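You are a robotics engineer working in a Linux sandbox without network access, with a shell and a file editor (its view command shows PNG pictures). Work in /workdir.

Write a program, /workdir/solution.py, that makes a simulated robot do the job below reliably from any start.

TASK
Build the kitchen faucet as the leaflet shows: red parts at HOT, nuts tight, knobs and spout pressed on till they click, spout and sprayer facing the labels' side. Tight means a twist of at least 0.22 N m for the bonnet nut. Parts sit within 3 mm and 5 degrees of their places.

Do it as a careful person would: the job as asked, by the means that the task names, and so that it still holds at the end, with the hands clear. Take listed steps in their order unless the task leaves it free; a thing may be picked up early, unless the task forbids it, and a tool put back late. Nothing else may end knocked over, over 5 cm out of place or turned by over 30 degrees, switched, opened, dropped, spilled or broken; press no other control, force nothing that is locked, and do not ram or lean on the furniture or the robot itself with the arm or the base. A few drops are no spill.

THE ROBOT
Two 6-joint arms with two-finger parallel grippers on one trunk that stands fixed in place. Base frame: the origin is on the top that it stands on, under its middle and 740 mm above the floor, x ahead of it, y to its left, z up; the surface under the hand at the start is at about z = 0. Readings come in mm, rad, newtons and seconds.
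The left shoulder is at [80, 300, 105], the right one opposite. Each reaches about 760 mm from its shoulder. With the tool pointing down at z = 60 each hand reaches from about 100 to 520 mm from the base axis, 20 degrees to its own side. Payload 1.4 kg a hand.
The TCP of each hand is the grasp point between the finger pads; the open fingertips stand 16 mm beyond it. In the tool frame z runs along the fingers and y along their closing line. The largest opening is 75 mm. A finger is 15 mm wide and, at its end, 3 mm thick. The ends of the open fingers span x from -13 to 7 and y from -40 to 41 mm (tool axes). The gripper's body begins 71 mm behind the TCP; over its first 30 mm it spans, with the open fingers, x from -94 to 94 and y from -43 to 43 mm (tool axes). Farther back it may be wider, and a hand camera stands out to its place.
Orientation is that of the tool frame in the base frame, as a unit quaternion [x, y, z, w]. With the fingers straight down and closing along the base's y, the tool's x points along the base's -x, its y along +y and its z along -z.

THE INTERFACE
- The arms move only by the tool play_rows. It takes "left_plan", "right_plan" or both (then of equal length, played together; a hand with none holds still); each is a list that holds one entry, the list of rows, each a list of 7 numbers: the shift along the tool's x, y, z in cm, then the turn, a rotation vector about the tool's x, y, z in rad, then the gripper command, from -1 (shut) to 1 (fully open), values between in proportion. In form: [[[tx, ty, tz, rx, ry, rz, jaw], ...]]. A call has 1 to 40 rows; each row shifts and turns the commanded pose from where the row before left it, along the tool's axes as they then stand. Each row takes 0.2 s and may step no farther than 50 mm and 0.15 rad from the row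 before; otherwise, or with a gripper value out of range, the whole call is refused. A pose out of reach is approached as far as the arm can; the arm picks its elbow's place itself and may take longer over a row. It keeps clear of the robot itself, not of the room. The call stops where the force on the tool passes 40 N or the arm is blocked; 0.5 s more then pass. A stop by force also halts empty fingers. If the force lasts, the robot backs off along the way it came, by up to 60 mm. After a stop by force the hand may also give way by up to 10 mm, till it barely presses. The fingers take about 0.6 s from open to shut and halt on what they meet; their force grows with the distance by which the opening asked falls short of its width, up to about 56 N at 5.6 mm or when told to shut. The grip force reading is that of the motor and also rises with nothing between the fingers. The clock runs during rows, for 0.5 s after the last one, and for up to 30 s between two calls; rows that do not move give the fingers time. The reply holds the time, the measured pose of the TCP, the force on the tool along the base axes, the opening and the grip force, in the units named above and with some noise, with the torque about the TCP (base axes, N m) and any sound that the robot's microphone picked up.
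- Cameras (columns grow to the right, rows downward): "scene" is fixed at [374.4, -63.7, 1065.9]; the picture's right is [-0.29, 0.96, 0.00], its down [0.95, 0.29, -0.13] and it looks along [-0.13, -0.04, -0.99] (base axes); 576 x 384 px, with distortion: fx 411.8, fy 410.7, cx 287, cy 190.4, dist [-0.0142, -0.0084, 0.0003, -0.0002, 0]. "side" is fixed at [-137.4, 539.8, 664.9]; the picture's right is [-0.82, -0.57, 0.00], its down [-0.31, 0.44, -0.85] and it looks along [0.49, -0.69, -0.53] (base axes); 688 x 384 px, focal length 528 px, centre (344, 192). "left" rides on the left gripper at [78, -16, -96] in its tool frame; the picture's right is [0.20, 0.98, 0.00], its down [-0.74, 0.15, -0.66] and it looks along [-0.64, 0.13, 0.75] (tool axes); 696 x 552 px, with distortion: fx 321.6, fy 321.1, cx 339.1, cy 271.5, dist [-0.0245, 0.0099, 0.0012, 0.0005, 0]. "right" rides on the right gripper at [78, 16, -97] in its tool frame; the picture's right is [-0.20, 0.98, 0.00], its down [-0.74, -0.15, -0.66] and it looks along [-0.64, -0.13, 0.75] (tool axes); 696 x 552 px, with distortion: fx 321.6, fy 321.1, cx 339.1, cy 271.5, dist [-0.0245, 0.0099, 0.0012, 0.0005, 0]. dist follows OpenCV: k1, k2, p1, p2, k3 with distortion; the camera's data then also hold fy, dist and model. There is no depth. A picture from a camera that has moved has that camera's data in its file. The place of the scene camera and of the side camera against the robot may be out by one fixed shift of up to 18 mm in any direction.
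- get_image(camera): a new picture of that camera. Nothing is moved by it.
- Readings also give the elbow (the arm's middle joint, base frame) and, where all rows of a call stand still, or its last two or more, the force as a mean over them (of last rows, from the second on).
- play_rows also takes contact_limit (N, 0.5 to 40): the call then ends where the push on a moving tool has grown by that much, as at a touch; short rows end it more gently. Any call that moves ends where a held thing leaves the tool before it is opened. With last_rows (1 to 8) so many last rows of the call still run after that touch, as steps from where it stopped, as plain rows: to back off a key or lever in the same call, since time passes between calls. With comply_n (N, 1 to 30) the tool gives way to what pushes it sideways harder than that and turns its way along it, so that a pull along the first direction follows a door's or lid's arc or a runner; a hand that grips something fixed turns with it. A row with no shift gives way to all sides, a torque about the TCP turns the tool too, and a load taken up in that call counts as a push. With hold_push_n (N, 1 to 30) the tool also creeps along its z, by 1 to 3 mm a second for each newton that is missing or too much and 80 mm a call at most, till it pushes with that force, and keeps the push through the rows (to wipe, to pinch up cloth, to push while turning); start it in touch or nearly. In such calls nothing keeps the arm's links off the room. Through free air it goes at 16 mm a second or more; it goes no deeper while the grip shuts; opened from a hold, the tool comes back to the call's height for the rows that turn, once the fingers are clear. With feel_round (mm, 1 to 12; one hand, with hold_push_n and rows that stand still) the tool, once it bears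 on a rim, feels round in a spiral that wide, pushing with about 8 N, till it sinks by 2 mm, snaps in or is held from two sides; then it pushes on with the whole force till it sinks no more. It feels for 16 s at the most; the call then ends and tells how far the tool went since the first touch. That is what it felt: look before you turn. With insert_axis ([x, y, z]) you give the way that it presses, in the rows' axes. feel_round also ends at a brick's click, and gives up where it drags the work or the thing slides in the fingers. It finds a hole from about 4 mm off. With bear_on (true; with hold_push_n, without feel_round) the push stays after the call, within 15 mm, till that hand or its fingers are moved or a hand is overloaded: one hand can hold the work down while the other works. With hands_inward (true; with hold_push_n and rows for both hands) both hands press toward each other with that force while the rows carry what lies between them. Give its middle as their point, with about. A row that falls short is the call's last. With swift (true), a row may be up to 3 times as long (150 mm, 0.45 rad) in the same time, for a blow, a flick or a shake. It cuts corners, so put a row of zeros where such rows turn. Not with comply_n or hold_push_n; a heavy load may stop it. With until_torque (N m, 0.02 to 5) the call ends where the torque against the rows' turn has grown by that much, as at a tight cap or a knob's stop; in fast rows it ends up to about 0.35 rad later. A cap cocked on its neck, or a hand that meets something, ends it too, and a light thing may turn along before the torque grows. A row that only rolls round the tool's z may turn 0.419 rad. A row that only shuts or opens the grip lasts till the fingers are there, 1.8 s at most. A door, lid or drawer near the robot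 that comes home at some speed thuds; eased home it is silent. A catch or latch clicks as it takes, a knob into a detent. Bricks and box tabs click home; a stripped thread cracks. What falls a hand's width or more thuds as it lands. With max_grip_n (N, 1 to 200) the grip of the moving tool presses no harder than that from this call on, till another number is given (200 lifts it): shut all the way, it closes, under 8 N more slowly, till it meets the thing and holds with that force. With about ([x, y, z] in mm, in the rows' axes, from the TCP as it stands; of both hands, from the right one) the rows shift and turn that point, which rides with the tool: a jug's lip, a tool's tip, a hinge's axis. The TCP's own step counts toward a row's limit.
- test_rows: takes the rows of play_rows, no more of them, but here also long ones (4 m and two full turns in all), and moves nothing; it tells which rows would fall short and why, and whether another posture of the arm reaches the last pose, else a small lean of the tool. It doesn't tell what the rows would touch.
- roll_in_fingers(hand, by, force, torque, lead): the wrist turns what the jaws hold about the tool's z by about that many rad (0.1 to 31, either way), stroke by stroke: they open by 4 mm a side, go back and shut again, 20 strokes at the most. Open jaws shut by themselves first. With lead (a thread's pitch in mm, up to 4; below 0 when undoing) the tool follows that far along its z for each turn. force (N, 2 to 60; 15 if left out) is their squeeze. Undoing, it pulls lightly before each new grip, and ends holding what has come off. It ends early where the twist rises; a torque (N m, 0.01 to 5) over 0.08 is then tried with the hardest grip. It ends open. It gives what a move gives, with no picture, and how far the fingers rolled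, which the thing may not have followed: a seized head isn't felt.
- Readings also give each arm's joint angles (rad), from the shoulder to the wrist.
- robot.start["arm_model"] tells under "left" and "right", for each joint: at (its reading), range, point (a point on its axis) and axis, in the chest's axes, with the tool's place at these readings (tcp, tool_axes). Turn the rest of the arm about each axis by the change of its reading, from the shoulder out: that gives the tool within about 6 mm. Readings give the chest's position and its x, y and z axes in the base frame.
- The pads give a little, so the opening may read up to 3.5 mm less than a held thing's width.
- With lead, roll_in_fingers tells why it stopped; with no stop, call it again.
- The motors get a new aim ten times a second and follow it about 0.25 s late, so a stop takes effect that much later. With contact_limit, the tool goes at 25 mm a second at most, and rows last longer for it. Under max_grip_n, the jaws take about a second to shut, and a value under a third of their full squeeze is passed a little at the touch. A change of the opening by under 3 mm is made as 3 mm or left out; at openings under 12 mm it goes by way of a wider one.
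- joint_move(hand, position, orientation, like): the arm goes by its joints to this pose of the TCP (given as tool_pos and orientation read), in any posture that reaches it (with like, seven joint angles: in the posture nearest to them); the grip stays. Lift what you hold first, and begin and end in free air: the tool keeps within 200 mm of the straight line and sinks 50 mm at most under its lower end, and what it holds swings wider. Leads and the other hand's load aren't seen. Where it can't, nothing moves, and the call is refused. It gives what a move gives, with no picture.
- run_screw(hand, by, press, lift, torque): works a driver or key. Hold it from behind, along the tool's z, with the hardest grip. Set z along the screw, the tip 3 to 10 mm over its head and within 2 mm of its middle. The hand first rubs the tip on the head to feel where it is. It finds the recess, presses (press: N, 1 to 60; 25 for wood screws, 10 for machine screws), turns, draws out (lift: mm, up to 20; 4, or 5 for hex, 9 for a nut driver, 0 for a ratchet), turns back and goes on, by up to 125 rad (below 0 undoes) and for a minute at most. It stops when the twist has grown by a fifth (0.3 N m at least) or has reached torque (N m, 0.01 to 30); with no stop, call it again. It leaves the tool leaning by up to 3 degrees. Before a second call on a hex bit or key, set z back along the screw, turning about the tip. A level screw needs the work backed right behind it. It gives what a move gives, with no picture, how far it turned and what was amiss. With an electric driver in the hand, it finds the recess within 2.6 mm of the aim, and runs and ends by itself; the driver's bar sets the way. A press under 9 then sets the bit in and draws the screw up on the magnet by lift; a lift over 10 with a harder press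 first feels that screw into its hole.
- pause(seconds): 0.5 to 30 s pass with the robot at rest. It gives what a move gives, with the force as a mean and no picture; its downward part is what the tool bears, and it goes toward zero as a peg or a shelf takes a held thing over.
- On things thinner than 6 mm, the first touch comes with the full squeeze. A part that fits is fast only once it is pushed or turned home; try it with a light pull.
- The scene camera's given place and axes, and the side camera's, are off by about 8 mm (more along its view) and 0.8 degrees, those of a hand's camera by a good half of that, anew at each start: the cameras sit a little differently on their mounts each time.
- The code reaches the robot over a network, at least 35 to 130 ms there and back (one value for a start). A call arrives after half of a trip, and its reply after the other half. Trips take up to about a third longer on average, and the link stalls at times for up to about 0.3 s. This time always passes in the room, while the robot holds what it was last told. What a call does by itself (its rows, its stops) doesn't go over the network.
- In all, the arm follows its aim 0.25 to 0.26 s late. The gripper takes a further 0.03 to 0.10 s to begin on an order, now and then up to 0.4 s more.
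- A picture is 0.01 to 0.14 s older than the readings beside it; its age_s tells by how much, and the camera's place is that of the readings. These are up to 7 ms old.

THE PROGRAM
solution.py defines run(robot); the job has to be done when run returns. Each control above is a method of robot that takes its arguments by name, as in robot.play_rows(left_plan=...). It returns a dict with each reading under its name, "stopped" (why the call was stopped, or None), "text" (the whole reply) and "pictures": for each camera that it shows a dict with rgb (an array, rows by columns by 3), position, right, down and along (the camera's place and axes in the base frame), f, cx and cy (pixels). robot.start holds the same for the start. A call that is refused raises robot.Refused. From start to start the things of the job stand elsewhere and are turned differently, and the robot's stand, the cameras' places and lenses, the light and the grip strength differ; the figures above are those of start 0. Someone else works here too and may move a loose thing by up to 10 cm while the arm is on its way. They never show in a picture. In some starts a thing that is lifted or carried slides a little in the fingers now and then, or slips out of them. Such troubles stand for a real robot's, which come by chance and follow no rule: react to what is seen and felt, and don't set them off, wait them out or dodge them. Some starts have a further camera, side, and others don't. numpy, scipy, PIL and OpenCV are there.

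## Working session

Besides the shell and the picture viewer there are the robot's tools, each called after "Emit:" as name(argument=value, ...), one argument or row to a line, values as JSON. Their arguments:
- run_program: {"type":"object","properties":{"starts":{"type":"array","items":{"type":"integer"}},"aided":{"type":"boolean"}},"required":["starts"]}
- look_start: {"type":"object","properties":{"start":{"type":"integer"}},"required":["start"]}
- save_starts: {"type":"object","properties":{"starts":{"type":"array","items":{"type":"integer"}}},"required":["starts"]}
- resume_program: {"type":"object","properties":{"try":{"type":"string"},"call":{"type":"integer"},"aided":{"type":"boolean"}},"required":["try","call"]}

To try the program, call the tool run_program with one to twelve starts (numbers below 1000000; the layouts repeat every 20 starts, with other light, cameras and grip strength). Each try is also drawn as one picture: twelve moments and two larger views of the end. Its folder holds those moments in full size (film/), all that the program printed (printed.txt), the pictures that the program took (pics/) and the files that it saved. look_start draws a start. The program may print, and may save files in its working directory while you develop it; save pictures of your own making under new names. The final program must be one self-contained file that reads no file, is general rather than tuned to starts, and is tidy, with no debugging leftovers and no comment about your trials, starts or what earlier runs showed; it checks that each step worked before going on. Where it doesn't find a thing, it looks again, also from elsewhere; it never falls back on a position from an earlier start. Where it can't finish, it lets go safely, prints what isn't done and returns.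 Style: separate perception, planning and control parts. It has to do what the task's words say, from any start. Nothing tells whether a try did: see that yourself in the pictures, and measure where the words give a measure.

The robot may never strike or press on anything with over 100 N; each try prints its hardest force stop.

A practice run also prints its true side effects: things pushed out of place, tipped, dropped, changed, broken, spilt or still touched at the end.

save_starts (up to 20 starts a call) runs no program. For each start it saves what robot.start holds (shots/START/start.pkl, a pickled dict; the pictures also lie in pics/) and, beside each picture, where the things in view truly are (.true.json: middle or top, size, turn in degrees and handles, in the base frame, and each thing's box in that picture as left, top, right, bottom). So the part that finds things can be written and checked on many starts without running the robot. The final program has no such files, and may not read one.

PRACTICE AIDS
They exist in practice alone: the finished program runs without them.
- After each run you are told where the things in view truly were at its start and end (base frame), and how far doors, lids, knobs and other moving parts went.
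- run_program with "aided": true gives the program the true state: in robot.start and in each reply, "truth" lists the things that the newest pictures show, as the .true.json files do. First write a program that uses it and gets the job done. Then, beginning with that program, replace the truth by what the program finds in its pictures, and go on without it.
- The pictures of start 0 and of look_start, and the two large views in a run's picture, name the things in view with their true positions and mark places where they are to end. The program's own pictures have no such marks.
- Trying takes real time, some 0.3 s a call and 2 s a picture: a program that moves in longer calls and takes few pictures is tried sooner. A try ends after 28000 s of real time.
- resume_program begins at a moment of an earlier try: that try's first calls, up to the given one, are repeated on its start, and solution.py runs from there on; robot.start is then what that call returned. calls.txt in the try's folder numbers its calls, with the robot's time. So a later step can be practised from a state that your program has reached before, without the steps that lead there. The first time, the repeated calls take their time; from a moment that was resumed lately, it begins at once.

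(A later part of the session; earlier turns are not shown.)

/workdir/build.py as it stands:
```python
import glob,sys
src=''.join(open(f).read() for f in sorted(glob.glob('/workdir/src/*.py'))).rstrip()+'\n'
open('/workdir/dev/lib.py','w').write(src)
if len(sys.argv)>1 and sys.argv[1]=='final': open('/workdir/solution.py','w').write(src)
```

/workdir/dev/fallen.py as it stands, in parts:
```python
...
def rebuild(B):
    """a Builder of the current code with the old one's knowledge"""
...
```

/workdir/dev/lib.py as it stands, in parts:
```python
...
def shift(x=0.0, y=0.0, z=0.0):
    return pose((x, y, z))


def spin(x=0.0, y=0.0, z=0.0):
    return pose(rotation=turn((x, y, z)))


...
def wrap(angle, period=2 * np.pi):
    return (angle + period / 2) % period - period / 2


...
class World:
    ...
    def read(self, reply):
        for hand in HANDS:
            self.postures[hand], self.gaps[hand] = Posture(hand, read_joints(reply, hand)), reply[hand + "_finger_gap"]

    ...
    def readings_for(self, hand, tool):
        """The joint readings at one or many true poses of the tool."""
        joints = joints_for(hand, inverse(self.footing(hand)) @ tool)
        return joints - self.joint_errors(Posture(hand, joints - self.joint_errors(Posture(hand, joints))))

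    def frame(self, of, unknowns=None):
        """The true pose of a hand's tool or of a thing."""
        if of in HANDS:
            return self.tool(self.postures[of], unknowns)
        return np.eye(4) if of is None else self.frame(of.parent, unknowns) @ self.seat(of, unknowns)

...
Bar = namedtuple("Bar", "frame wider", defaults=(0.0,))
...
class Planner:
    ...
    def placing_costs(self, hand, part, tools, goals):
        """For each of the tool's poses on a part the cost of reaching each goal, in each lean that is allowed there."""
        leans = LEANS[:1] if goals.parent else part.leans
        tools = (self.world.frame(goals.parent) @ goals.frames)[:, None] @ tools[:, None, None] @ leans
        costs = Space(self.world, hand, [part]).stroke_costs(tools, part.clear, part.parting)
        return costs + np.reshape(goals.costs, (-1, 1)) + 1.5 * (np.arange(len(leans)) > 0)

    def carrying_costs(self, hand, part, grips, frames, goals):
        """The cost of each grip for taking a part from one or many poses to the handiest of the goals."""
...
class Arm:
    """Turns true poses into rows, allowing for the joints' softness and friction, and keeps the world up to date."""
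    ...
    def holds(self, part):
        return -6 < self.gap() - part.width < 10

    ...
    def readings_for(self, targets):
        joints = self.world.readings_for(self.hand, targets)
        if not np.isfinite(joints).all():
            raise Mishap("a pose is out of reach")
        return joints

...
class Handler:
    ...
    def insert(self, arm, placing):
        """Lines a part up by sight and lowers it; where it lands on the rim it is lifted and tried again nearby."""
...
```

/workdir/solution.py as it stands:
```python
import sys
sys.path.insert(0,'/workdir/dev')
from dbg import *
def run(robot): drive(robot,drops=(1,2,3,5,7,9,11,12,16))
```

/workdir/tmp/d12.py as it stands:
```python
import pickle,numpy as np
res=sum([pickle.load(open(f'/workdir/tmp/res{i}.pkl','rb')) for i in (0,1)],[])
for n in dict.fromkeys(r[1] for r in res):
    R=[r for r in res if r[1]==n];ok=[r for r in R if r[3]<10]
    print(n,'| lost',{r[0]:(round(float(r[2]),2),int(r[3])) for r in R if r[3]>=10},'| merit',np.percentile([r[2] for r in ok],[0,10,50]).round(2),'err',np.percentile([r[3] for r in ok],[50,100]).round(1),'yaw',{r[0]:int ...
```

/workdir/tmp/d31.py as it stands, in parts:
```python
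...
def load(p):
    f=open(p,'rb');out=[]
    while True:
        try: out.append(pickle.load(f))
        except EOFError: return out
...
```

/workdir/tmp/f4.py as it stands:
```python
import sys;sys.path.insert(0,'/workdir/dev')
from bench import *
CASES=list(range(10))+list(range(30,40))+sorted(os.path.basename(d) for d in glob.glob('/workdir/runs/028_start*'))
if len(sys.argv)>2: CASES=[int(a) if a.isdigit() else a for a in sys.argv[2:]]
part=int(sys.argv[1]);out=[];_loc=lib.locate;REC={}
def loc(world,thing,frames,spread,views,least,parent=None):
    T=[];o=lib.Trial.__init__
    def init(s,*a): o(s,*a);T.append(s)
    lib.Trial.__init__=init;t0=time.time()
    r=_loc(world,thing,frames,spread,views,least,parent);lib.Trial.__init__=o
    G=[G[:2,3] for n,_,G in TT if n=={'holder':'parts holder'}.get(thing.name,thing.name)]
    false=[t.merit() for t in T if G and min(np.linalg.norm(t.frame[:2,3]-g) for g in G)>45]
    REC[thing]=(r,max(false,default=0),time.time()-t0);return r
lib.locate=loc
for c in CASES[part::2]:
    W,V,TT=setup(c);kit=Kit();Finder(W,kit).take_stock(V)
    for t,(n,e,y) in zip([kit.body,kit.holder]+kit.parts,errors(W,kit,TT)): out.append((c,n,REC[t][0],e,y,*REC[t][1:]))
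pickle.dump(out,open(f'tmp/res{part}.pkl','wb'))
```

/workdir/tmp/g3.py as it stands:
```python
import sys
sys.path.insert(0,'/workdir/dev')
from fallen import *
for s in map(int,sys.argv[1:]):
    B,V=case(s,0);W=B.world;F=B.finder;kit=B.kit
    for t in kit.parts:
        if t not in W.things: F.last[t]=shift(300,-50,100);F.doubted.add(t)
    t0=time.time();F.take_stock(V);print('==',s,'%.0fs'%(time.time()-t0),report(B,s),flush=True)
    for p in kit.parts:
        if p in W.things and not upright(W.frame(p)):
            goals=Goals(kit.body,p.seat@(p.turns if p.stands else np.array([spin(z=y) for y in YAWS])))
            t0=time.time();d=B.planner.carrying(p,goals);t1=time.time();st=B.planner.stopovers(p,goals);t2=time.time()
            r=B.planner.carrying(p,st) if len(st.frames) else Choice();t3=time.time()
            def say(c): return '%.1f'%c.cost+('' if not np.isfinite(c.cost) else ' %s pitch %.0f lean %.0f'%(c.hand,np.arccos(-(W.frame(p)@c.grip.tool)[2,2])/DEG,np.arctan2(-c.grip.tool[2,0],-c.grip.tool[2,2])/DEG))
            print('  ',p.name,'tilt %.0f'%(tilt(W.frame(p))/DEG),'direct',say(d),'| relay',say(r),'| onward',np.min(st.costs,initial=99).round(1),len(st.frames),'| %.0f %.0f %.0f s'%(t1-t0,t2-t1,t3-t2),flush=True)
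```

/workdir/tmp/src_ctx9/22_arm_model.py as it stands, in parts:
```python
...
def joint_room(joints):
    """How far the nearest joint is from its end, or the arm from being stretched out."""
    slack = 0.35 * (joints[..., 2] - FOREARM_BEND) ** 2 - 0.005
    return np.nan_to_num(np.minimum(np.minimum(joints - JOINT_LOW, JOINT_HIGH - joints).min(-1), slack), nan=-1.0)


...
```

```bash
cd /workdir && python3 - <<'E'
s=open('tmp/f4.py').read()
s=s.replace("def loc(world,thing,frames,spread,views,least,parent=None):","def loc(world,thing,groups,views,least,parent=None):").replace("r=_loc(world,thing,frames,spread,views,least,parent)","r=_loc(world,thing,groups,views,least,parent)")
open('tmp/f4.py','w').write(s)
E
python3 tmp/d12.py > tmp/old_d12.txt; cat tmp/old_d12.txt
export OMP_NUM_THREADS=1; (timeout 570 python3 tmp/f4.py 0 > tmp/f40.log 2>&1 & timeout 570 python3 tmp/f4.py 1 > tmp/f41.log 2>&1; wait); tail -3 tmp/f40.log tmp/f41.log; ls -l tmp/res?.pkl
```

```text
body | lost {} | merit [0.   0.56 0.61] err [1.9 4.5] yaw {} false 0.62 t 2.1
holder | lost {} | merit [0.39 0.49 0.58] err [2.6 7. ] yaw {} false 0.39 t 0.8
deck plate | lost {} | merit [0.59 0.6  0.68] err [2.1 4.3] yaw {} false 0.45 t 1.4
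red cartridge | lost {} | merit [0.41 0.52 0.56] err [1.7 5. ] yaw  false 0.39 t 0.6
blue cartridge | lost {} | merit [0.39 0.43 0.53] err [2.1 5. ] yaw  false 0.35 t 0.5
bonnet nut | lost {} | merit [0.77 0.81 0.84] err [2.1 5.8] yaw {} false 0.34 t 0.5
red knob | lost {} | merit [0.69 0.7  0.75] err [2.1 4.1] yaw {} false 0.26 t 0.6
blue knob | lost {} | merit [0.77 0.78 0.81] err [2.  5.7] yaw {} false 0.26 t 0.6
spout ring | lost {30: (0.0, 999), 7: (0.0, 999)} | merit [0.39 0.45 0.54] err [2.2 6.3] yaw {} false 0.33 t 0.9
spout | lost {32: (0.0, 999)} | merit [0.36 0.43 0.56] err [3.  8.9] yaw {} false 0.37 t 1.4
side sprayer | lost {} | merit [0.37 0.49 0.65] err [2.3 8.9] yaw {30: 10, '028_start3': -10} false 0.35 t 2.3
-rw-r--r-- 1 agent agent 12760 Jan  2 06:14 tmp/res0.pkl
-rw-r--r-- 1 agent agent 12811 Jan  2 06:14 tmp/res1.pkl
tail: option used in invalid context -- 3
```

```bash
cd /workdir && python3 tmp/d12.py; cat tmp/f40.log | tail -3; export OMP_NUM_THREADS=1; (timeout 570 python3 tmp/g3.py 215 216 > tmp/g30.log 2>&1 & timeout 570 python3 tmp/g3.py 217 218 202 > tmp/g31.log 2>&1; wait); cat tmp/g30.log tmp/g31.log
```

```text
body | lost {} | merit [0.33 0.57 0.62] err [1.8 3.9] yaw {} false 0.63 t 2.1
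holder | lost {} | merit [0.39 0.5  0.57] err [2.3 4.9] yaw {} false 0.39 t 0.8
deck plate | lost {} | merit [0.58 0.6  0.68] err [1.7 4.2] yaw {} false 0.45 t 1.5
red cartridge | lost {} | merit [0.52 0.53 0.58] err [1.6 4.6] yaw  false 0.24 t 0.6
blue cartridge | lost {} | merit [0.42 0.45 0.56] err [1.9 4.1] yaw  false 0.25 t 0.5
bonnet nut | lost {} | merit [0.78 0.81 0.85] err [1.7 5.2] yaw {} false 0.31 t 0.5
red knob | lost {} | merit [0.72 0.73 0.79] err [1.8 4.2] yaw {} false 0.25 t 0.7
blue knob | lost {} | merit [0.79 0.79 0.83] err [2.  4.4] yaw {} false 0.26 t 0.6
spout ring | lost {7: (0.0, 999)} | merit [0.39 0.45 0.54] err [2.1 5.8] yaw {} false 0.33 t 1.1
spout | lost {} | merit [0.51 0.65 0.78] err [3.1 8.5] yaw {} false 0.43 t 1.2
side sprayer | lost {30: (0.0, 999)} | merit [0.35 0.46 0.65] err [2.3 6.9] yaw {37: -24, '028_start3': -14} false 0.38 t 2.2
== 215 88s deck plate: MISSING | red cartridge: 3mm tilt 90/90 | blue cartridge: 2mm tilt 90/90 | bonnet nut: 2mm tilt 0/0 | bonnet nut: 2mm tilt 180/180 | red knob: 1mm tilt 97/90 | blue knob: 4mm tilt 90/90 | spout ring: 2mm tilt 0/0 | spout: 2mm tilt 99/99 | side sprayer: 2mm tilt 90/91
   red cartridge tilt 90 direct inf | relay 5.1 left pitch 24 lean -66 | onward 0.5 110 | 0 9 1 s
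   blue cartridge tilt 90 direct inf | relay 5.3 left pitch 0 lean -90 | onward 0.4 104 | 0 9 4 s
   bonnet nut tilt 180 direct inf | relay 4.6 left pitch 48 lean -132 | onward 1.0 1032 | 0 3 1 s
   red knob tilt 97 direct 2.7 left pitch 37 lean 60 | relay 3.1 left pitch 31 lean -66 | onward 0.4 1056 | 0 3 7 s
   blue knob tilt 90 direct inf | relay 2.9 left pitch 30 lean 120 | onward 0.4 1056 | 0 4 6 s
   spout tilt 99 direct 5.9 right pitch 27 lean 72 | relay 7.0 right pitch 16 lean 130 | onward 3.5 49 | 2 15 3 s
   side sprayer tilt 90 direct inf | relay inf | onward 4.9 43 | 0 8 0 s
== 216 81s deck plate: [269. -15.  12.] tilt 0 | red cartridge: 1mm tilt 90/90 | blue cartridge: 1mm tilt 90/90 | bonnet nut: [205. 121.   6.] tilt 0 | bonnet nut: [203.  51.   6.] tilt 180 | red knob: 1mm tilt 0/0 | blue knob: 1mm tilt 180/180 | spout ring: [200. -72.   7.] tilt 0 | spout: MISSING | side sprayer: MISSING?
   red cartridge tilt 90 direct inf | relay 6.0 left pitch 30 lean 120 | onward 0.5 100 | 0 7 2 s
   blue cartridge tilt 90 direct 13.6 left pitch 28 lean -66 | relay 5.6 right pitch 12 lean -78 | onward 0.4 102 | 0 7 2 s
   bonnet nut tilt 180 direct inf | relay 5.0 right pitch 48 lean -132 | onward 0.9 984 | 0 3 1 s
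   blue knob tilt 180 direct inf | relay 4.5 left pitch 36 lean 144 | onward 0.4 984 | 0 3 1 s
== 217 78s deck plate: 3mm tilt 0/0 | red cartridge: 2mm tilt 0/0 | blue cartridge: 3mm tilt 88/90 | bonnet nut: 4mm tilt 0/0 | bonnet nut: 4mm tilt 180/180 | red knob: 3mm tilt 180/180 | blue knob: 3mm tilt 174/180 | spout ring: 4mm tilt 0/0 | spout: 5mm tilt 104/104 | side sprayer: 4mm tilt 90/91
   blue cartridge tilt 88 direct inf | relay 12.3 left pitch 17 lean 102 | onward 0.5 94 | 0 11 4 s
   bonnet nut tilt 180 direct inf | relay 5.4 left pitch 48 lean -132 | onward 1.0 984 | 0 3 1 s
   red knob tilt 180 direct inf | relay 4.3 right pitch 48 lean -132 | onward 0.5 960 | 0 4 1 s
   blue knob tilt 174 direct inf | relay 4.7 left pitch 50 lean -132 | onward 0.5 960 | 0 4 1 s
   spout tilt 104 direct 2.2 left pitch 52 lean -50 | relay 6.1 left pitch 33 lean -70 | onward 3.5 17 | 2 8 2 s
   side sprayer tilt 90 direct inf | relay 6.5 right pitch 6 lean -84 | onward 4.9 42 | 0 8 1 s
== 218 83s deck plate: [250. -17.  12.] tilt 0 | red cartridge: 2mm tilt 90/90 | blue cartridge: 2mm tilt 90/90 | bonnet nut: [164.  87.   6.] tilt 0 | bonnet nut: [297.  76.   6.] tilt 180 | red knob: 143mm tilt 180/180 | blue knob: 141mm tilt 180/180 | spout ring: [ 273. -243.    7.] tilt 0 | spout: MISSING | side sprayer: 4mm tilt 90/91
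   red cartridge tilt 90 direct inf | relay 5.2 left pitch 0 lean -90 | onward 0.5 106 | 0 8 3 s
   blue cartridge tilt 90 direct 3.9 left pitch 24 lean 66 | relay 3.0 left pitch 30 lean 60 | onward 0.5 106 | 0 8 4 s
   bonnet nut tilt 180 direct inf | relay 6.6 right pitch 42 lean -138 | onward 1.0 1008 | 0 3 0 s
   red knob tilt 180 direct inf | relay 4.1 left pitch 36 lean 144 | onward 0.5 1032 | 0 4 1 s
   blue knob tilt 180 direct inf | relay 4.3 left pitch 48 lean -132 | onward 0.5 1032 | 0 3 1 s
   side sprayer tilt 90 direct inf | relay inf | onward 4.9 69 | 0 8 0 s
== 202 76s deck plate: 2mm tilt 0/0 | red cartridge: 3mm tilt 85/90 | blue cartridge: 1mm tilt 90/90 | bonnet nut: 1mm tilt 0/0 | bonnet nut: 1mm tilt 0/0 | red knob: 1mm tilt 90/90 | blue knob: 4mm tilt 90/90 | spout ring: 79mm tilt 99/155 | spout: MISSING | side sprayer: MISSING
   red cartridge tilt 85 direct 22.4 left pitch 12 lean -78 | relay 5.7 right pitch 5 lean -84 | onward 0.5 108 | 0 7 2 s
   blue cartridge tilt 90 direct 12.2 left pitch 23 lean 72 | relay 3.3 right pitch 36 lean -54 | onward 0.4 100 | 0 7 4 s
   red knob tilt 90 direct 3.1 left pitch 18 lean 72 | relay 2.7 left pitch 0 lean 90 | onward 0.5 1056 | 0 3 6 s
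   blue knob tilt 90 direct inf | relay 3.1 left pitch 31 lean 120 | onward 0.4 1008 | 0 3 1 s
   spout ring tilt 99 direct 5.1 right pitch 52 lean -48 | relay 3.7 right pitch 14 lean -90 | onward 0.9 1008 | 0 2 4 s
```

```bash
cd /workdir
cp tmp/devsol.py solution.py; cat solution.py; python3 build.py
```

```text
import sys; sys.path.insert(0,'/workdir/dev')
from dbg import *
def run(robot):
    drive(robot)
```

Emit:
run_program(
  starts=[411,414,415,416,418,419],
)

```text
start 411: the program ran to its end; ended at 1223 s after 656 calls; force stops 0; side effects: none; picture: runs/038_start411/film.png
truly, at the start (base frame, mm): deck plate middle [254.0, -13.0, 13.0], turned -66.0 degrees; red cartridge middle [361.0, 159.0, 27.0], turned -18.0 degrees; blue cartridge middle [493.0, 222.0, 27.0], turned -111.0 degrees; spout ring middle [260.0, -185.0, 8.0], turned -101.0 degrees; side sprayer middle [378.0, -395.0, 60.0], turned 140.0 degrees; bonnet nut middle [101.0, 79.0, 6.0], turned -12.0 degrees; red knob middle [441.0, -24.0, 19.0], turned 25.0 degrees; bonnet nut middle [224.0, 228.0, 6.0], turned -171.0 degrees; blue knob middle [451.0, 141.0, 19.0], turned 6.0 degrees; spout middle [347.0, -256.0, 101.0], turned 166.0 degrees; panel cover middle [345.0, 395.0, 30.0], turned -180.0 degrees; cover rest middle [345.0, 395.0, 9.0], turned -90.0 degrees; parts holder middle [279.0, -302.0, 15.0], turned -104.0 degrees; faucet leaflet middle [604.0, -114.0, 133.0], turned -88.0 degrees; panel leaflet middle [614.0, 670.0, 133.0], turned -90.0 degrees
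truly, at the end (base frame, mm): deck plate middle [374.0, -46.0, 58.0], turned -90.0 degrees; red cartridge middle [375.0, 57.0, 80.0], turned -93.0 degrees; blue cartridge middle [375.0, -147.0, 80.0], turned -93.0 degrees; spout ring middle [375.0, -44.0, 78.0], turned -71.0 degrees; side sprayer middle [370.0, -217.0, 89.0], turned -90.0 degrees; bonnet nut middle [375.0, -147.0, 77.0], turned -105.0 degrees; red knob middle [375.0, 57.0, 107.0], turned -51.0 degrees; bonnet nut middle [375.0, 57.0, 77.0], turned 113.0 degrees; blue knob middle [375.0, -147.0, 107.0], turned 21.0 degrees; spout middle [316.0, -46.0, 149.0], turned -89.0 degrees; panel cover middle [345.0, 395.0, 30.0], turned -180.0 degrees; cover rest middle [345.0, 395.0, 9.0], turned -90.0 degrees
DONE surveys 2 | seat red knob: the fingers met something at the red knob

start 414: the program ran to its end; ended at 1996 s after 998 calls; force stops 0; side effects: faucet holder tipped; faucet holder was pushed out of place; picture: runs/038_start414/film.png
truly, at the start (base frame, mm): deck plate middle [202.0, -81.0, 13.0], turned 96.0 degrees; red cartridge middle [208.0, 164.0, 27.0], turned 141.0 degrees; blue cartridge middle [475.0, 159.0, 27.0], turned -141.0 degrees; spout ring middle [278.0, -278.0, 8.0], turned -160.0 degrees; side sprayer middle [299.0, -439.0, 60.0], turned 179.0 degrees; bonnet nut middle [92.0, 44.0, 6.0], turned 43.0 degrees; red knob middle [390.0, 81.0, 19.0], turned 132.0 degrees; bonnet nut middle [266.0, 120.0, 6.0], turned -112.0 degrees; blue knob middle [411.0, 188.0, 19.0], turned 89.0 degrees; spout middle [410.0, -301.0, 101.0], turned -179.0 degrees; panel cover middle [345.0, 345.0, 30.0], turned -180.0 degrees; cover rest middle [345.0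, 345.0, 9.0], turned -90.0 degrees; parts holder middle [356.0, -363.0, 15.0], turned -89.0 degrees; faucet leaflet middle [614.0, -125.0, 133.0], turned -90.0 degrees; panel leaflet middle [614.0, 620.0, 133.0], turned -90.0 degrees
truly, at the end (base frame, mm): deck plate middle [374.0, -94.0, 58.0], turned 90.0 degrees; red cartridge middle [375.0, 7.0, 80.0], turned 92.0 degrees; blue cartridge middle [375.0, -197.0, 80.0], turned 88.0 degrees; spout ring middle [375.0, -95.0, 78.0], turned -176.0 degrees; side sprayer middle [369.0, -267.0, 89.0], turned -90.0 degrees; bonnet nut middle [375.0, -197.0, 77.0], turned 123.0 degrees; red knob middle [375.0, 7.0, 107.0], turned -161.0 degrees; bonnet nut middle [375.0, 7.0, 77.0], turned -80.0 degrees; blue knob middle [375.0, -197.0, 107.0], turned 13.0 degrees; spout middle [316.0, -93.0, 149.0], turned -92.0 degrees; parts holder middle [319.0, -320.0, 35.0], turned 101.0 degrees; panel cover middle [345.0, 345.0, 30.0], turned -180.0 degrees
DONE surveys 4 | seat blue cartridge: the blue cartridge is not where it was | seat blue cartridge: a pose is out of reach | seat spout: the spout can't be set down as it is held | seat spout: the spout is not where it was | seat spout: the spout is not where it was

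start 415: the program ran to its end; ended at 1109 s after 575 calls; force stops 0; side effects: faucet holder tipped; faucet holder was pushed out of place; picture: runs/038_start415/film.png
truly, at the start (base frame, mm): deck plate middle [428.0, -89.0, 13.0], turned -90.0 degrees; red cartridge middle [170.0, -229.0, 27.0], turned -54.0 degrees; blue cartridge middle [139.0, -62.0, 27.0], turned -158.0 degrees; spout ring middle [207.0, -331.0, 8.0], turned -70.0 degrees; side sprayer middle [344.0, -447.0, 60.0], turned 136.0 degrees; bonnet nut middle [214.0, -45.0, 6.0], turned -2.0 degrees; red knob middle [394.0, 107.0, 19.0], turned 172.0 degrees; bonnet nut middle [119.0, 109.0, 6.0], turned -130.0 degrees; blue knob middle [502.0, 206.0, 19.0], turned -161.0 degrees; spout middle [390.0, -329.0, 101.0], turned -180.0 degrees; panel cover middle [295.0, 345.0, 30.0], turned -180.0 degrees; cover rest middle [295.0, 345.0, 9.0], turned -90.0 degrees; parts holder middle [335.0, -390.0, 15.0], turned -90.0 degrees; panel leaflet middle [564.0, 620.0, 133.0], turned -90.0 degrees; faucet leaflet middle [564.0, -125.0, 133.0], turned -90.0 degrees
truly, at the end (base frame, mm): deck plate middle [325.0, -96.0, 58.0], turned -90.0 degrees; red cartridge middle [325.0, 6.0, 80.0], turned 87.0 degrees; blue cartridge middle [325.0, -197.0, 80.0], turned 88.0 degrees; spout ring middle [325.0, -95.0, 78.0], turned 65.0 degrees; side sprayer middle [320.0, -267.0, 89.0], turned -90.0 degrees; bonnet nut middle [325.0, -197.0, 77.0], turned 59.0 degrees; red knob middle [325.0, 6.0, 107.0], turned 52.0 degrees; bonnet nut middle [325.0, 7.0, 77.0], turned -176.0 degrees; blue knob middle [325.0, -197.0, 107.0], turned 153.0 degrees; spout middle [266.0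, -96.0, 149.0], turned -89.0 degrees; panel cover middle [295.0, 345.0, 30.0], turned -180.0 degrees; cover rest middle [295.0, 345.0, 9.0], turned -90.0 degrees; parts holder middle [323.0, -363.0, 35.0], turned 109.0 degrees
DONE surveys 3 | seat spout: the spout can't be set down as it is held | seat spout: the spout is not where it was

start 416: the program ran to its end; ended at 1233 s after 622 calls; force stops 0; side effects: none; picture: runs/038_start416/film.png
truly, at the start (base frame, mm): deck plate middle [269.0, -14.0, 13.0], turned -85.0 degrees; red cartridge middle [487.0, 204.0, 27.0], turned 49.0 degrees; blue cartridge middle [469.0, -78.0, 27.0], turned 135.0 degrees; spout ring middle [138.0, -119.0, 8.0], turned -131.0 degrees; side sprayer middle [353.0, -392.0, 60.0], turned -104.0 degrees; bonnet nut middle [148.0, 104.0, 6.0], turned 104.0 degrees; red knob middle [427.0, 138.0, 19.0], turned -155.0 degrees; bonnet nut middle [140.0, 169.0, 6.0], turned 5.0 degrees; blue knob middle [459.0, 260.0, 19.0], turned 0.0 degrees; spout middle [433.0, -233.0, 101.0], turned -178.0 degrees; parts holder middle [380.0, -295.0, 15.0], turned -88.0 degrees; panel cover middle [345.0, 395.0, 30.0], turned -180.0 degrees; cover rest middle [345.0, 395.0, 9.0], turned -90.0 degrees; faucet leaflet middle [614.0, -75.0, 133.0], turned -90.0 degrees; panel leaflet middle [614.0, 670.0, 133.0], turned -90.0 degrees
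truly, at the end (base frame, mm): deck plate middle [376.0, -45.0, 58.0], turned -90.0 degrees; red cartridge middle [375.0, 57.0, 80.0], turned 87.0 degrees; blue cartridge middle [375.0, -146.0, 80.0], turned 87.0 degrees; spout ring middle [375.0, -45.0, 78.0], turned 122.0 degrees; side sprayer middle [370.0, -217.0, 89.0], turned -90.0 degrees; bonnet nut middle [375.0, -147.0, 77.0], turned 56.0 degrees; red knob middle [375.0, 57.0, 108.0], turned -81.0 degrees; bonnet nut middle [375.0, 57.0, 77.0], turned -66.0 degrees; blue knob middle [375.0, -146.0, 107.0], turned -45.0 degrees; spout middle [316.0, -45.0, 149.0], turned -90.0 degrees; panel cover middle [345.0, 395.0, 30.0], turned -180.0 degrees
DONE surveys 2 | seat bonnet nut: stopped in row 4 (left hand): the held thing left the tool; the commanded pose is now the mea

start 418: the program ran to its end; ended at 1228 s after 635 calls; force stops 0; side effects: none; picture: runs/038_start418/film.png
truly, at the start (base frame, mm): deck plate middle [243.0, -18.0, 13.0], turned -93.0 degrees; red cartridge middle [135.0, -16.0, 27.0], turned 85.0 degrees; blue cartridge middle [464.0, 169.0, 27.0], turned 87.0 degrees; spout ring middle [223.0, -268.0, 8.0], turned -79.0 degrees; side sprayer middle [305.0, -335.0, 60.0], turned 50.0 degrees; bonnet nut middle [164.0, 101.0, 6.0], turned -128.0 degrees; red knob middle [397.0, 141.0, 19.0], turned 57.0 degrees; bonnet nut middle [214.0, 184.0, 6.0], turned -17.0 degrees; blue knob middle [408.0, 258.0, 19.0], turned 153.0 degrees; spout middle [468.0, -297.0, 101.0], turned 168.0 degrees; panel cover middle [345.0, 395.0, 30.0], turned -180.0 degrees; cover rest middle [345.0, 395.0, 9.0], turned -90.0 degrees; parts holder middle [402.0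, -345.0, 15.0], turned -102.0 degrees; faucet leaflet middle [614.0, -75.0, 133.0], turned -90.0 degrees; panel leaflet middle [614.0, 670.0, 133.0], turned -90.0 degrees
truly, at the end (base frame, mm): deck plate middle [375.0, -45.0, 58.0], turned -90.0 degrees; red cartridge middle [375.0, 56.0, 80.0], turned -91.0 degrees; blue cartridge middle [375.0, -147.0, 80.0], turned 87.0 degrees; spout ring middle [375.0, -45.0, 78.0], turned -124.0 degrees; side sprayer middle [369.0, -217.0, 89.0], turned -90.0 degrees; bonnet nut middle [375.0, -147.0, 77.0], turned 121.0 degrees; red knob middle [375.0, 56.0, 107.0], turned 130.0 degrees; bonnet nut middle [375.0, 57.0, 77.0], turned 60.0 degrees; blue knob middle [375.0, -147.0, 107.0], turned 91.0 degrees; spout middle [316.0, -44.0, 149.0], turned -91.0 degrees; panel cover middle [345.0, 395.0, 30.0], turned -180.0 degrees; cover rest middle [345.0, 395.0, 9.0], turned -90.0 degrees
DONE surveys 2 | seat bonnet nut: the bonnet nut is not where it was

start 419: the program ran to its end; ended at 1440 s after 733 calls; force stops 0; side effects: none; picture: runs/038_start419/film.png
truly, at the start (base frame, mm): deck plate middle [271.0, -187.0, 13.0], turned -96.0 degrees; red cartridge middle [156.0, -175.0, 27.0], turned -41.0 degrees; blue cartridge middle [175.0, -54.0, 27.0], turned 123.0 degrees; spout ring middle [151.0, -301.0, 8.0], turned 90.0 degrees; side sprayer middle [178.0, -443.0, 66.0], turned -55.0 degrees; bonnet nut middle [171.0, 19.0, 6.0], turned -28.0 degrees; red knob middle [423.0, -21.0, 19.0], turned -102.0 degrees; bonnet nut middle [165.0, 99.0, 6.0], turned 177.0 degrees; blue knob middle [538.0, 32.0, 19.0], turned 58.0 degrees; spout middle [308.0, -431.0, 101.0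], turned 155.0 degrees; panel cover middle [345.0, 245.0, 30.0], turned -180.0 degrees; cover rest middle [345.0, 245.0, 9.0], turned -90.0 degrees; faucet leaflet middle [571.0, -295.0, 133.0], turned -93.0 degrees; parts holder middle [232.0, -463.0, 15.0], turned -115.0 degrees; panel leaflet middle [614.0, 520.0, 133.0], turned -90.0 degrees
truly, at the end (base frame, mm): deck plate middle [376.0, -195.0, 58.0], turned -90.0 degrees; red cartridge middle [375.0, -93.0, 80.0], turned -93.0 degrees; blue cartridge middle [375.0, -296.0, 80.0], turned 88.0 degrees; spout ring middle [375.0, -195.0, 78.0], turned 44.0 degrees; side sprayer middle [369.0, -367.0, 89.0], turned -90.0 degrees; bonnet nut middle [375.0, -297.0, 77.0], turned 120.0 degrees; red knob middle [375.0, -93.0, 107.0], turned -134.0 degrees; bonnet nut middle [375.0, -93.0, 77.0], turned -152.0 degrees; blue knob middle [375.0, -296.0, 107.0], turned 13.0 degrees; spout middle [316.0, -195.0, 149.0], turned -90.0 degrees; parts holder middle [232.0, -463.0, 15.0], turned -115.0 degrees
DONE surveys 5 | seat spout: the spout does not go into its place | seat spout: the spout is not where it was
```

```bash
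cd /workdir
grep -n "STEP 12" runs/038_start41[459]/log.txt; n=$(grep "STEP 12" runs/038_start415/log.txt | sed -E 's/\[([0-9]+).*/\1/'); ./lg 038_start415 $n $((n+75)) s w
```

```text
runs/038_start414/log.txt:544:[672 1271s] STEP 12 seat spout
runs/038_start415/log.txt:318:[426 803s] STEP 12 seat spout
runs/038_start419/log.txt:361:[508 987s] STEP 12 seat spout
426 left spout ring [0.2 0.1 0.5 0.0]
426 STEP 12 seat spout
428 see r spr .58 1.1/0.1; spo .58 1.9/0.5; spo .57 2.1/0.5
432 see hol .88 0.6/0.0; spr .59 0.6/0.1; spo .70 0.3/0.1; spo .70 0.4/0.1
434 felt [0.0 -0.0 -1.6] [0.1 0.2 -0.1] F [2.3, -0.7, 1.8]
434 reached spout right cost 1.5 pitch 21 head -109 lean 14 [-18.1 -0.3 162.0] goal None miss [0.0 -0.0 -1.6]
435 gap 18.8 50.6
439 see spo .73 5.2/1.8; spo .70 5.8/1.3; spr .34 0.0/0.0
439 drawn True holder [-1.1 -1.3 -0.2 -0.1 -0.2 -0.6] [-3.2, 0.5, -4.1]
439 !! seat spout: the spout can't be set down as it is held
442 see spo .73 0.2/0.1; spo .74 0.3/0.2; spr .82 0.6/0.0
445 see spo .76 0.1/0.0; spo .76 0.1/0.1; hol .67 1.5/0.1; spr .87 0.4/0.0
448 see spo .82 0.3/0.1; spo .80 0.5/0.3; hol .69 0.6/0.2; spr .85 0.3/0.0
449 felt [-0.8 0.3 3.2] [-0.1 -0.0 0.1] F [0.2, -0.9, 3.7]
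450 see spo .73 0.5/0.2; spo .73 0.5/0.2; hol .66 0.2/0.1; spr .88 0.2/0.1
450 entered spout [-1.2 0.2 1.4] -> [-0.5 0.0 0.6]
450 down spout [281.4 -388.5 6.2] tilt 0 is 0 pitch 18
454 see hol .13 0.0/0.0; spr .71 0.8/0.2; spo .22 4.0/6.0; spo .20 16.7/11.1
454 !! seat spout: the spout is not where it was
491 find holder 0.0 2s
491 find spout 0.57 [208.9 -264.7 12.6] tilt 90 11s
491 MISSING ['holder']
495 see bod .75 1.0/0.1; nut .90 0.1/0.0; pla .66 0.1/0.0; kno .66 1.1/0.1
495 find spout 0.53 [209.6 -264.5 12.6] tilt 90 11s
497 see l nut .76 0.8/0.1; kno .61 0.9/0.1
497 find spout 0.5 [208.5 -264.5 12.5] tilt 90 12s
497 plan spout -> body right 4.4 2s
497 plan spout -> body right 4.4 2s
```

```bash
cd /workdir && n=$(grep "STEP 12" runs/038_start414/log.txt | sed -E 's/\[([0-9]+).*/\1/'); ./lg 038_start414 $n $((n+60)) s w
```

```text
672 left spout ring [0.8 0.6 0.4 0.0]
672 STEP 12 seat spout
674 see spo .50 1.3/0.4; spo .50 1.3/0.4
678 see hol .81 1.6/0.1; spr .45 0.0/0.0; spo .55 0.6/0.4; spo .55 0.6/0.5
681 felt [0.8 0.5 -1.0] [-0.1 0.2 -0.1] F [1.9, -0.6, 2.0]
681 reached spout right cost 1.5 pitch 21 head -108 lean 14 [-18.1 -0.3 162.0] goal None miss [0.8 0.5 -1.0]
682 gap 18.6 59.4
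686 see spo .66 4.5/1.6; spo .66 4.5/1.7; spr .54 2.7/0.9
686 drawn True holder [0.1 -0.8 -0.1 -0.1 -0.1 -0.4] [-1.6, 0.4, -2.6]
686 !! seat spout: the spout can't be set down as it is held
689 see spo .57 0.1/0.1; spo .66 0.5/0.4; spr .06 0.0/0.0
693 see spo .67 0.3/0.2; spo .68 0.4/0.3; hol .59 0.5/0.0; spr .20 0.0/0.0
697 see spo .69 0.2/0.1; spo .68 0.3/0.2; hol .59 0.2/0.1; spr .18 0.0/0.0
698 felt [-0.7 0.7 3.2] [-0.1 -0.4 0.1] F [2.2, -0.2, 3.0]
699 see spo .58 0.4/0.2; spo .58 0.5/0.2; spo .58 0.5/0.2; hol .60 0.5/0.1; spr .25 0.0/0.0
699 entered spout [-0.9 0.8 1.2] -> [-0.4 0.5 0.5]
699 down spout [305.6 -366.3 6.2] tilt 0 is 0 pitch 18
703 see hol .11 0.0/0.0; spr .52 1.0/0.4; spo .11 6.7/3.0; spo .12 42.2/12.5
703 !! seat spout: the spout is not where it was
```

```bash
cd /workdir && ./crop 3 0.45 0 0 1392 1104 038_start415 432 439 445 450 454 038_start414 703; ./lg 038_start415 449 456 b t r w; sed -n '450,456p' runs/038_start415/calls.txt
```

```text
449 felt [-0.8 0.3 3.2] [-0.1 -0.0 0.1] F [0.2, -0.9, 3.7]
450 entered spout [-1.2 0.2 1.4] -> [-0.5 0.0 0.6]
450 down spout [281.4 -388.5 6.2] tilt 0 is 0 pitch 18
451 bear 0 moved [-0.2 -0.1 -0.0] [-0.1 -0.0 -0.0] F [-1.5, -0.1, -1.4] T [-0.04, 0.0, 0.03]
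454 !! seat spout: the spout is not where it was
455 bear 0 moved [-0.5 -0.0 -0.2] [-0.0 0.0 0.0] F [0.0, 0.4, 0.3] T [0.0, 0.03, 0.04]
456 bear 0 moved [0.1 -0.0 -0.1] [0.0 0.0 0.0] F [-0.1, -1.0, -0.3] T [-0.01, 0.0, -0.03]
450 847.4 s get_image
451 848.6 s play_rows
452 849.4 s play_rows
453 850.6 s play_rows
454 850.6 s get_image
455 851.9 s play_rows
456 852.6 s play_rows
```

View /workdir/tmp/a.png

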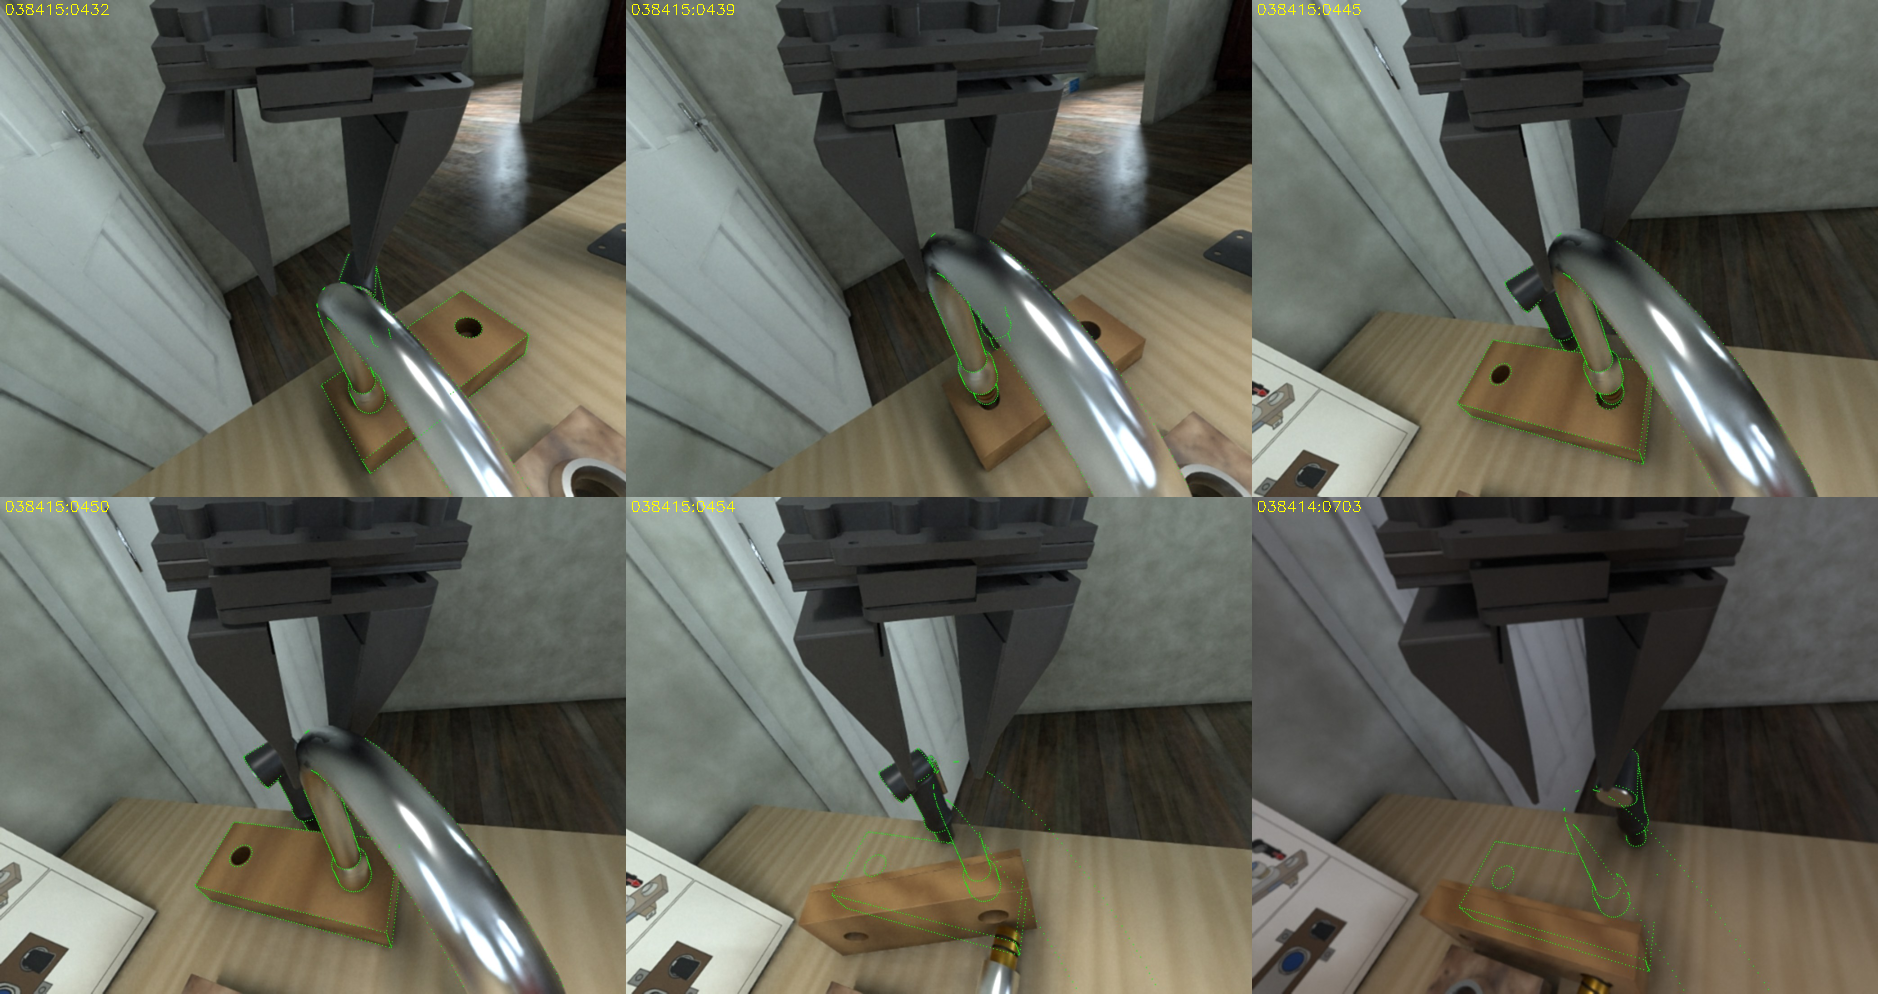

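```bash
cd /workdir && ./crop 3 1.6 700 600 1100 1000 038_start415 439 && cp tmp/a.png tmp/b1.png && python3 - <<'E'
import sys,cv2,numpy as np
sys.path.insert(0,'tmp');from pp import pic
ims=[]
for n,(x,y) in ((432,(1040,730)),(445,(550,830)),(454,(770,950))):
    i=cv2.imread(f'runs/038_start415/o{n:04d}.jpg');w=90 if n<450 else 150
    ims.append(cv2.resize(i[y-w:y+w,x-w:x+w],(500,500),interpolation=cv2.INTER_CUBIC))
i=cv2.imread('runs/038_start415/o0454.jpg');ims[-1]=cv2.resize(i[800:1100,480:1080],(1000,500),interpolation=cv2.INTER_CUBIC)
cv2.imwrite('tmp/a.png',np.hstack(ims))
E
cat > tmp/h1.py <<'E'
import sys
sys.path.insert(0,'/workdir/dev')
from fallen import *
for run in sys.argv[1:]:
    n,_,B=pickle.load(open(f'/workdir/runs/{run}/ck12.pkl','rb'));B=rebuild(B);W=B.world;part=B.kit.spout
    goals=Goals(B.kit.body, part.seat @ np.array([spin(z=yaw) for yaw in YAWS]), (YAWS > 0) + 0.3 * np.abs(wrap(YAWS)))
    F=W.frame(part);g=part.grips;c=B.planner.carrying_costs('right',part,g,F,goals)
    print(run)
    for k in np.argsort(c)[:6]:
        T=g.tools[k];out=[]
        for a in (-6,-3,0,3,6):
            out.append(B.planner.placing_costs('right',part,(T@spin(y=a*DEG))[None],goals).min())
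        pc=B.planner.placing_costs('right',part,T[None],goals)[0,:,0];j=pc.argmin()
        q=W.readings_for('right',np.array([shift(z=h)@W.frame(B.kit.body)@goals.frames[j]@T for h in (0,15,30)]))
        print('  %.1f'%c[k],T[:3,3].round(),'pitch %.0f'%(np.arccos(-T[2,2])/DEG),'gripcost %.1f'%g.costs['right'][k],np.round(out,1),'yaw',round(YAWS[j]/DEG),'room',joint_room(q).round(3),(q[-1]/DEG).round())
E
OMP_NUM_THREADS=1 python3 tmp/h1.py 038_start415 038_start414 038_start419 038_start411 038_start416; grep -n "def joint_room" -A8 src/22_arm_model.py; grep -n "JOINT_LOW" src/22_arm_model.py | head -3
```

```text
038_start415
  1.7 [-18.  -0. 162.] pitch 20 gripcost 0.7 [0.2 0.4 0.6 inf inf] yaw 0 room [0.17 0.1  0.04] [34.  7. 70. 86. 92. 49.]
  1.7 [-31.  -0. 171.] pitch 30 gripcost 1.4 [0.  0.  0.1 0.1 0.1] yaw 0 room [0.35 0.29 0.23] [35. -5. 82. 75. 94. 51.]
  2.2 [-45.  -0. 177.] pitch 30 gripcost 1.8 [0.  0.1 0.1 0.1 0.3] yaw 0 room [0.31 0.25 0.19] [38. -5. 81. 77. 95. 45.]
  3.2 [-61.  -0. 179.] pitch 30 gripcost 2.7 [0.  0.1 0.1 0.2 0.4] yaw 0 room [0.29 0.23 0.17] [41. -7. 81. 78. 97. 42.]
  3.7 [-61.  -0. 179.] pitch 30 gripcost 2.2 [1.4 1.3 1.2 1.2 1.2] yaw 345 room [0.26 0.2  0.14] [  65.   -9.   91.   80.  114. -101.]
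  3.7 [-45.  -1. 178.] pitch 20 gripcost 1.9 [inf 8.  1.7 1.5 1.4] yaw 345 room [0.17 0.1  0.04] [  52.   -5.   81.   86.   93. -108.]
038_start414
  1.6 [-18.  -0. 162.] pitch 20 gripcost 0.7 [0.2 0.3 0.6 8.2 inf] yaw 0 room [0.19 0.12 0.04] [29. 15. 59. 86. 91. 49.]
  1.7 [-31.  -0. 171.] pitch 30 gripcost 1.4 [0.  0.  0.  0.1 0.1] yaw 0 room [0.4  0.34 0.27] [30.  2. 75. 72. 91. 50.]
  2.2 [-45.  -0. 177.] pitch 30 gripcost 1.8 [0.  0.  0.1 0.1 0.2] yaw 0 room [0.36 0.3  0.23] [33.  1. 74. 75. 92. 44.]
  3.2 [-61.  -0. 179.] pitch 30 gripcost 2.7 [0.  0.  0.1 0.1 0.2] yaw 0 room [0.35 0.28 0.22] [35. -1. 75. 76. 93. 41.]
  3.5 [-45.  -1. 178.] pitch 20 gripcost 1.9 [8.  1.7 1.4 1.3 1.2] yaw 345 room [0.12 0.12 0.08] [  45.    1.   76.   83.   91. -111.]
  3.5 [ -7.  -0. 149.] pitch 30 gripcost 1.7 [1.4 1.5 1.5 1.5 1.6] yaw 270 room [0.4  0.33 0.26] [ 32.  11.  69.  73.  77. -39.]
038_start419
  0.9 [ -3.   0. 136.] pitch 20 gripcost 0.2 [0.  0.1 0.2 0.4 8. ] yaw 0 room [0.26 0.2  0.13] [20.  9. 72. 80. 97. 17.]
  1.0 [ -3.   0. 136.] pitch 30 gripcost 0.3 [0.  0.  0.  0.  0.1] yaw 0 room [0.48 0.41 0.35] [ 22.  -0.  85.  68. 101.  17.]
  1.5 [-18.  -0. 162.] pitch 20 gripcost 0.7 [0.1 0.2 0.5 7.8 8.2] yaw 0 room [0.19 0.12 0.05] [13.  7. 69. 85. 85. 28.]
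  1.7 [-31.  -0. 171.] pitch 30 gripcost 1.4 [0.  0.  0.1 0.1 0.2] yaw 0 room [0.36 0.3  0.23] [11. -5. 82. 75. 82. 29.]
  2.2 [-45.  -0. 177.] pitch 30 gripcost 1.8 [0.  0.  0.1 0.2 0.3] yaw 0 room [0.32 0.26 0.2 ] [13. -6. 81. 77. 82. 22.]
  3.2 [-61.  -0. 179.] pitch 30 gripcost 2.7 [0.  0.1 0.1 0.2 0.4] yaw 0 room [0.3  0.24 0.18] [15. -9. 83. 78. 83. 19.]
038_start411
  3.4 [ -7.  -0. 149.] pitch 30 gripcost 1.7 [1.4 1.5 1.5 1.6 2. ] yaw 270 room [0.33 0.27 0.21] [ 37.  19.  59.  76.  77. -38.]
  4.3 [ -1.  -0. 135.] pitch 30 gripcost 2.6 [1.6 1.5 1.4 1.4 1.4] yaw 300 room [0.27 0.22 0.16] [ 21.  17.  74.  79.  60. 103.]
  4.4 [-17.  -0. 162.] pitch 30 gripcost 2.6 [1.5 1.6 1.6 1.9 inf] yaw 270 room [0.27 0.21 0.14] [ 39.  22.  52.  80.  77. -41.]
  4.4 [-45.  -1. 178.] pitch 20 gripcost 1.9 [inf inf 1.7 1.5 1.3] yaw 345 room [0.13 0.1  0.03] [  49.   10.   66.   86.   89. -111.]
  4.5 [-17.  -1. 162.] pitch 20 gripcost 2.4 [inf 8.3 1.9 1.7 1.5] yaw 300 room [0.18 0.12 0.04] [ 30.  18.  61.  86.  78. 104.]
  4.5 [ -7.  -0. 149.] pitch 30 gripcost 2.7 [2.  1.8 1.6 1.5 1.5] yaw 300 room [0.23 0.16 0.09] [22. 19. 68. 83. 60. 97.]
038_start416
  3.5 [ -7.  -0. 149.] pitch 30 gripcost 1.7 [1.4 1.5 1.5 1.6 1.8] yaw 285 room [0.31 0.24 0.16] [ 37.  19.  58.  79.  71. -46.]
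  3.7 [-45.  -1. 178.] pitch 20 gripcost 1.9 [inf 7.8 1.5 1.4 1.3] yaw 345 room [0.2  0.14 0.06] [  51.    9.   67.   84.   91. -103.]
  4.1 [-30.  -1. 172.] pitch 20 gripcost 2.0 [8.2 8.  1.9 1.7 1.5] yaw 315 room [0.19 0.12 0.04] [35. 17. 57. 86. 86. 97.]
  4.3 [-17.  -1. 162.] pitch 20 gripcost 2.4 [8.3 1.9 1.7 1.5 1.5] yaw 300 room [0.13 0.13 0.08] [ 31.  15.  63.  83.  80. 111.]
  4.3 [ -1.  -0. 135.] pitch 30 gripcost 2.6 [1.5 1.5 1.5 1.4 1.4] yaw 300 room [0.15 0.15 0.15] [ 22.  15.  76.  77.  62. 109.]
  4.4 [-60.  -1. 180.] pitch 20 gripcost 2.5 [inf 7.8 1.5 1.3 1.2] yaw 345 room [0.2  0.13 0.06] [  53.    6.   69.   84.   92. -106.]
75:def joint_room(joints):
76-    """How far the nearest joint is from its end, or the arm from being stretched out."""
77-    slack = 0.35 * (joints[..., 2] - FOREARM_BEND) ** 2 - 0.005
78-    return np.nan_to_num(np.minimum(np.minimum(joints - JOINT_LOW, JOINT_HIGH - joints).min(-1), slack), nan=-1.0)
79-
80-
81-def levers(hand, joints):
82-    """How strongly the gripper's weight turns each joint, 1 being a lever of 300 mm."""
83-    return give(hand, joints, -UP, GRIPPER_MIDDLE) * STIFFNESS / 0.3
14:JOINT_LOW = np.array([-2.58, -1.536, 0.035, -1.536, 0.035, -2.059])
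78:    return np.nan_to_num(np.minimum(np.minimum(joints - JOINT_LOW, JOINT_HIGH - joints).min(-1), slack), nan=-1.0)
```

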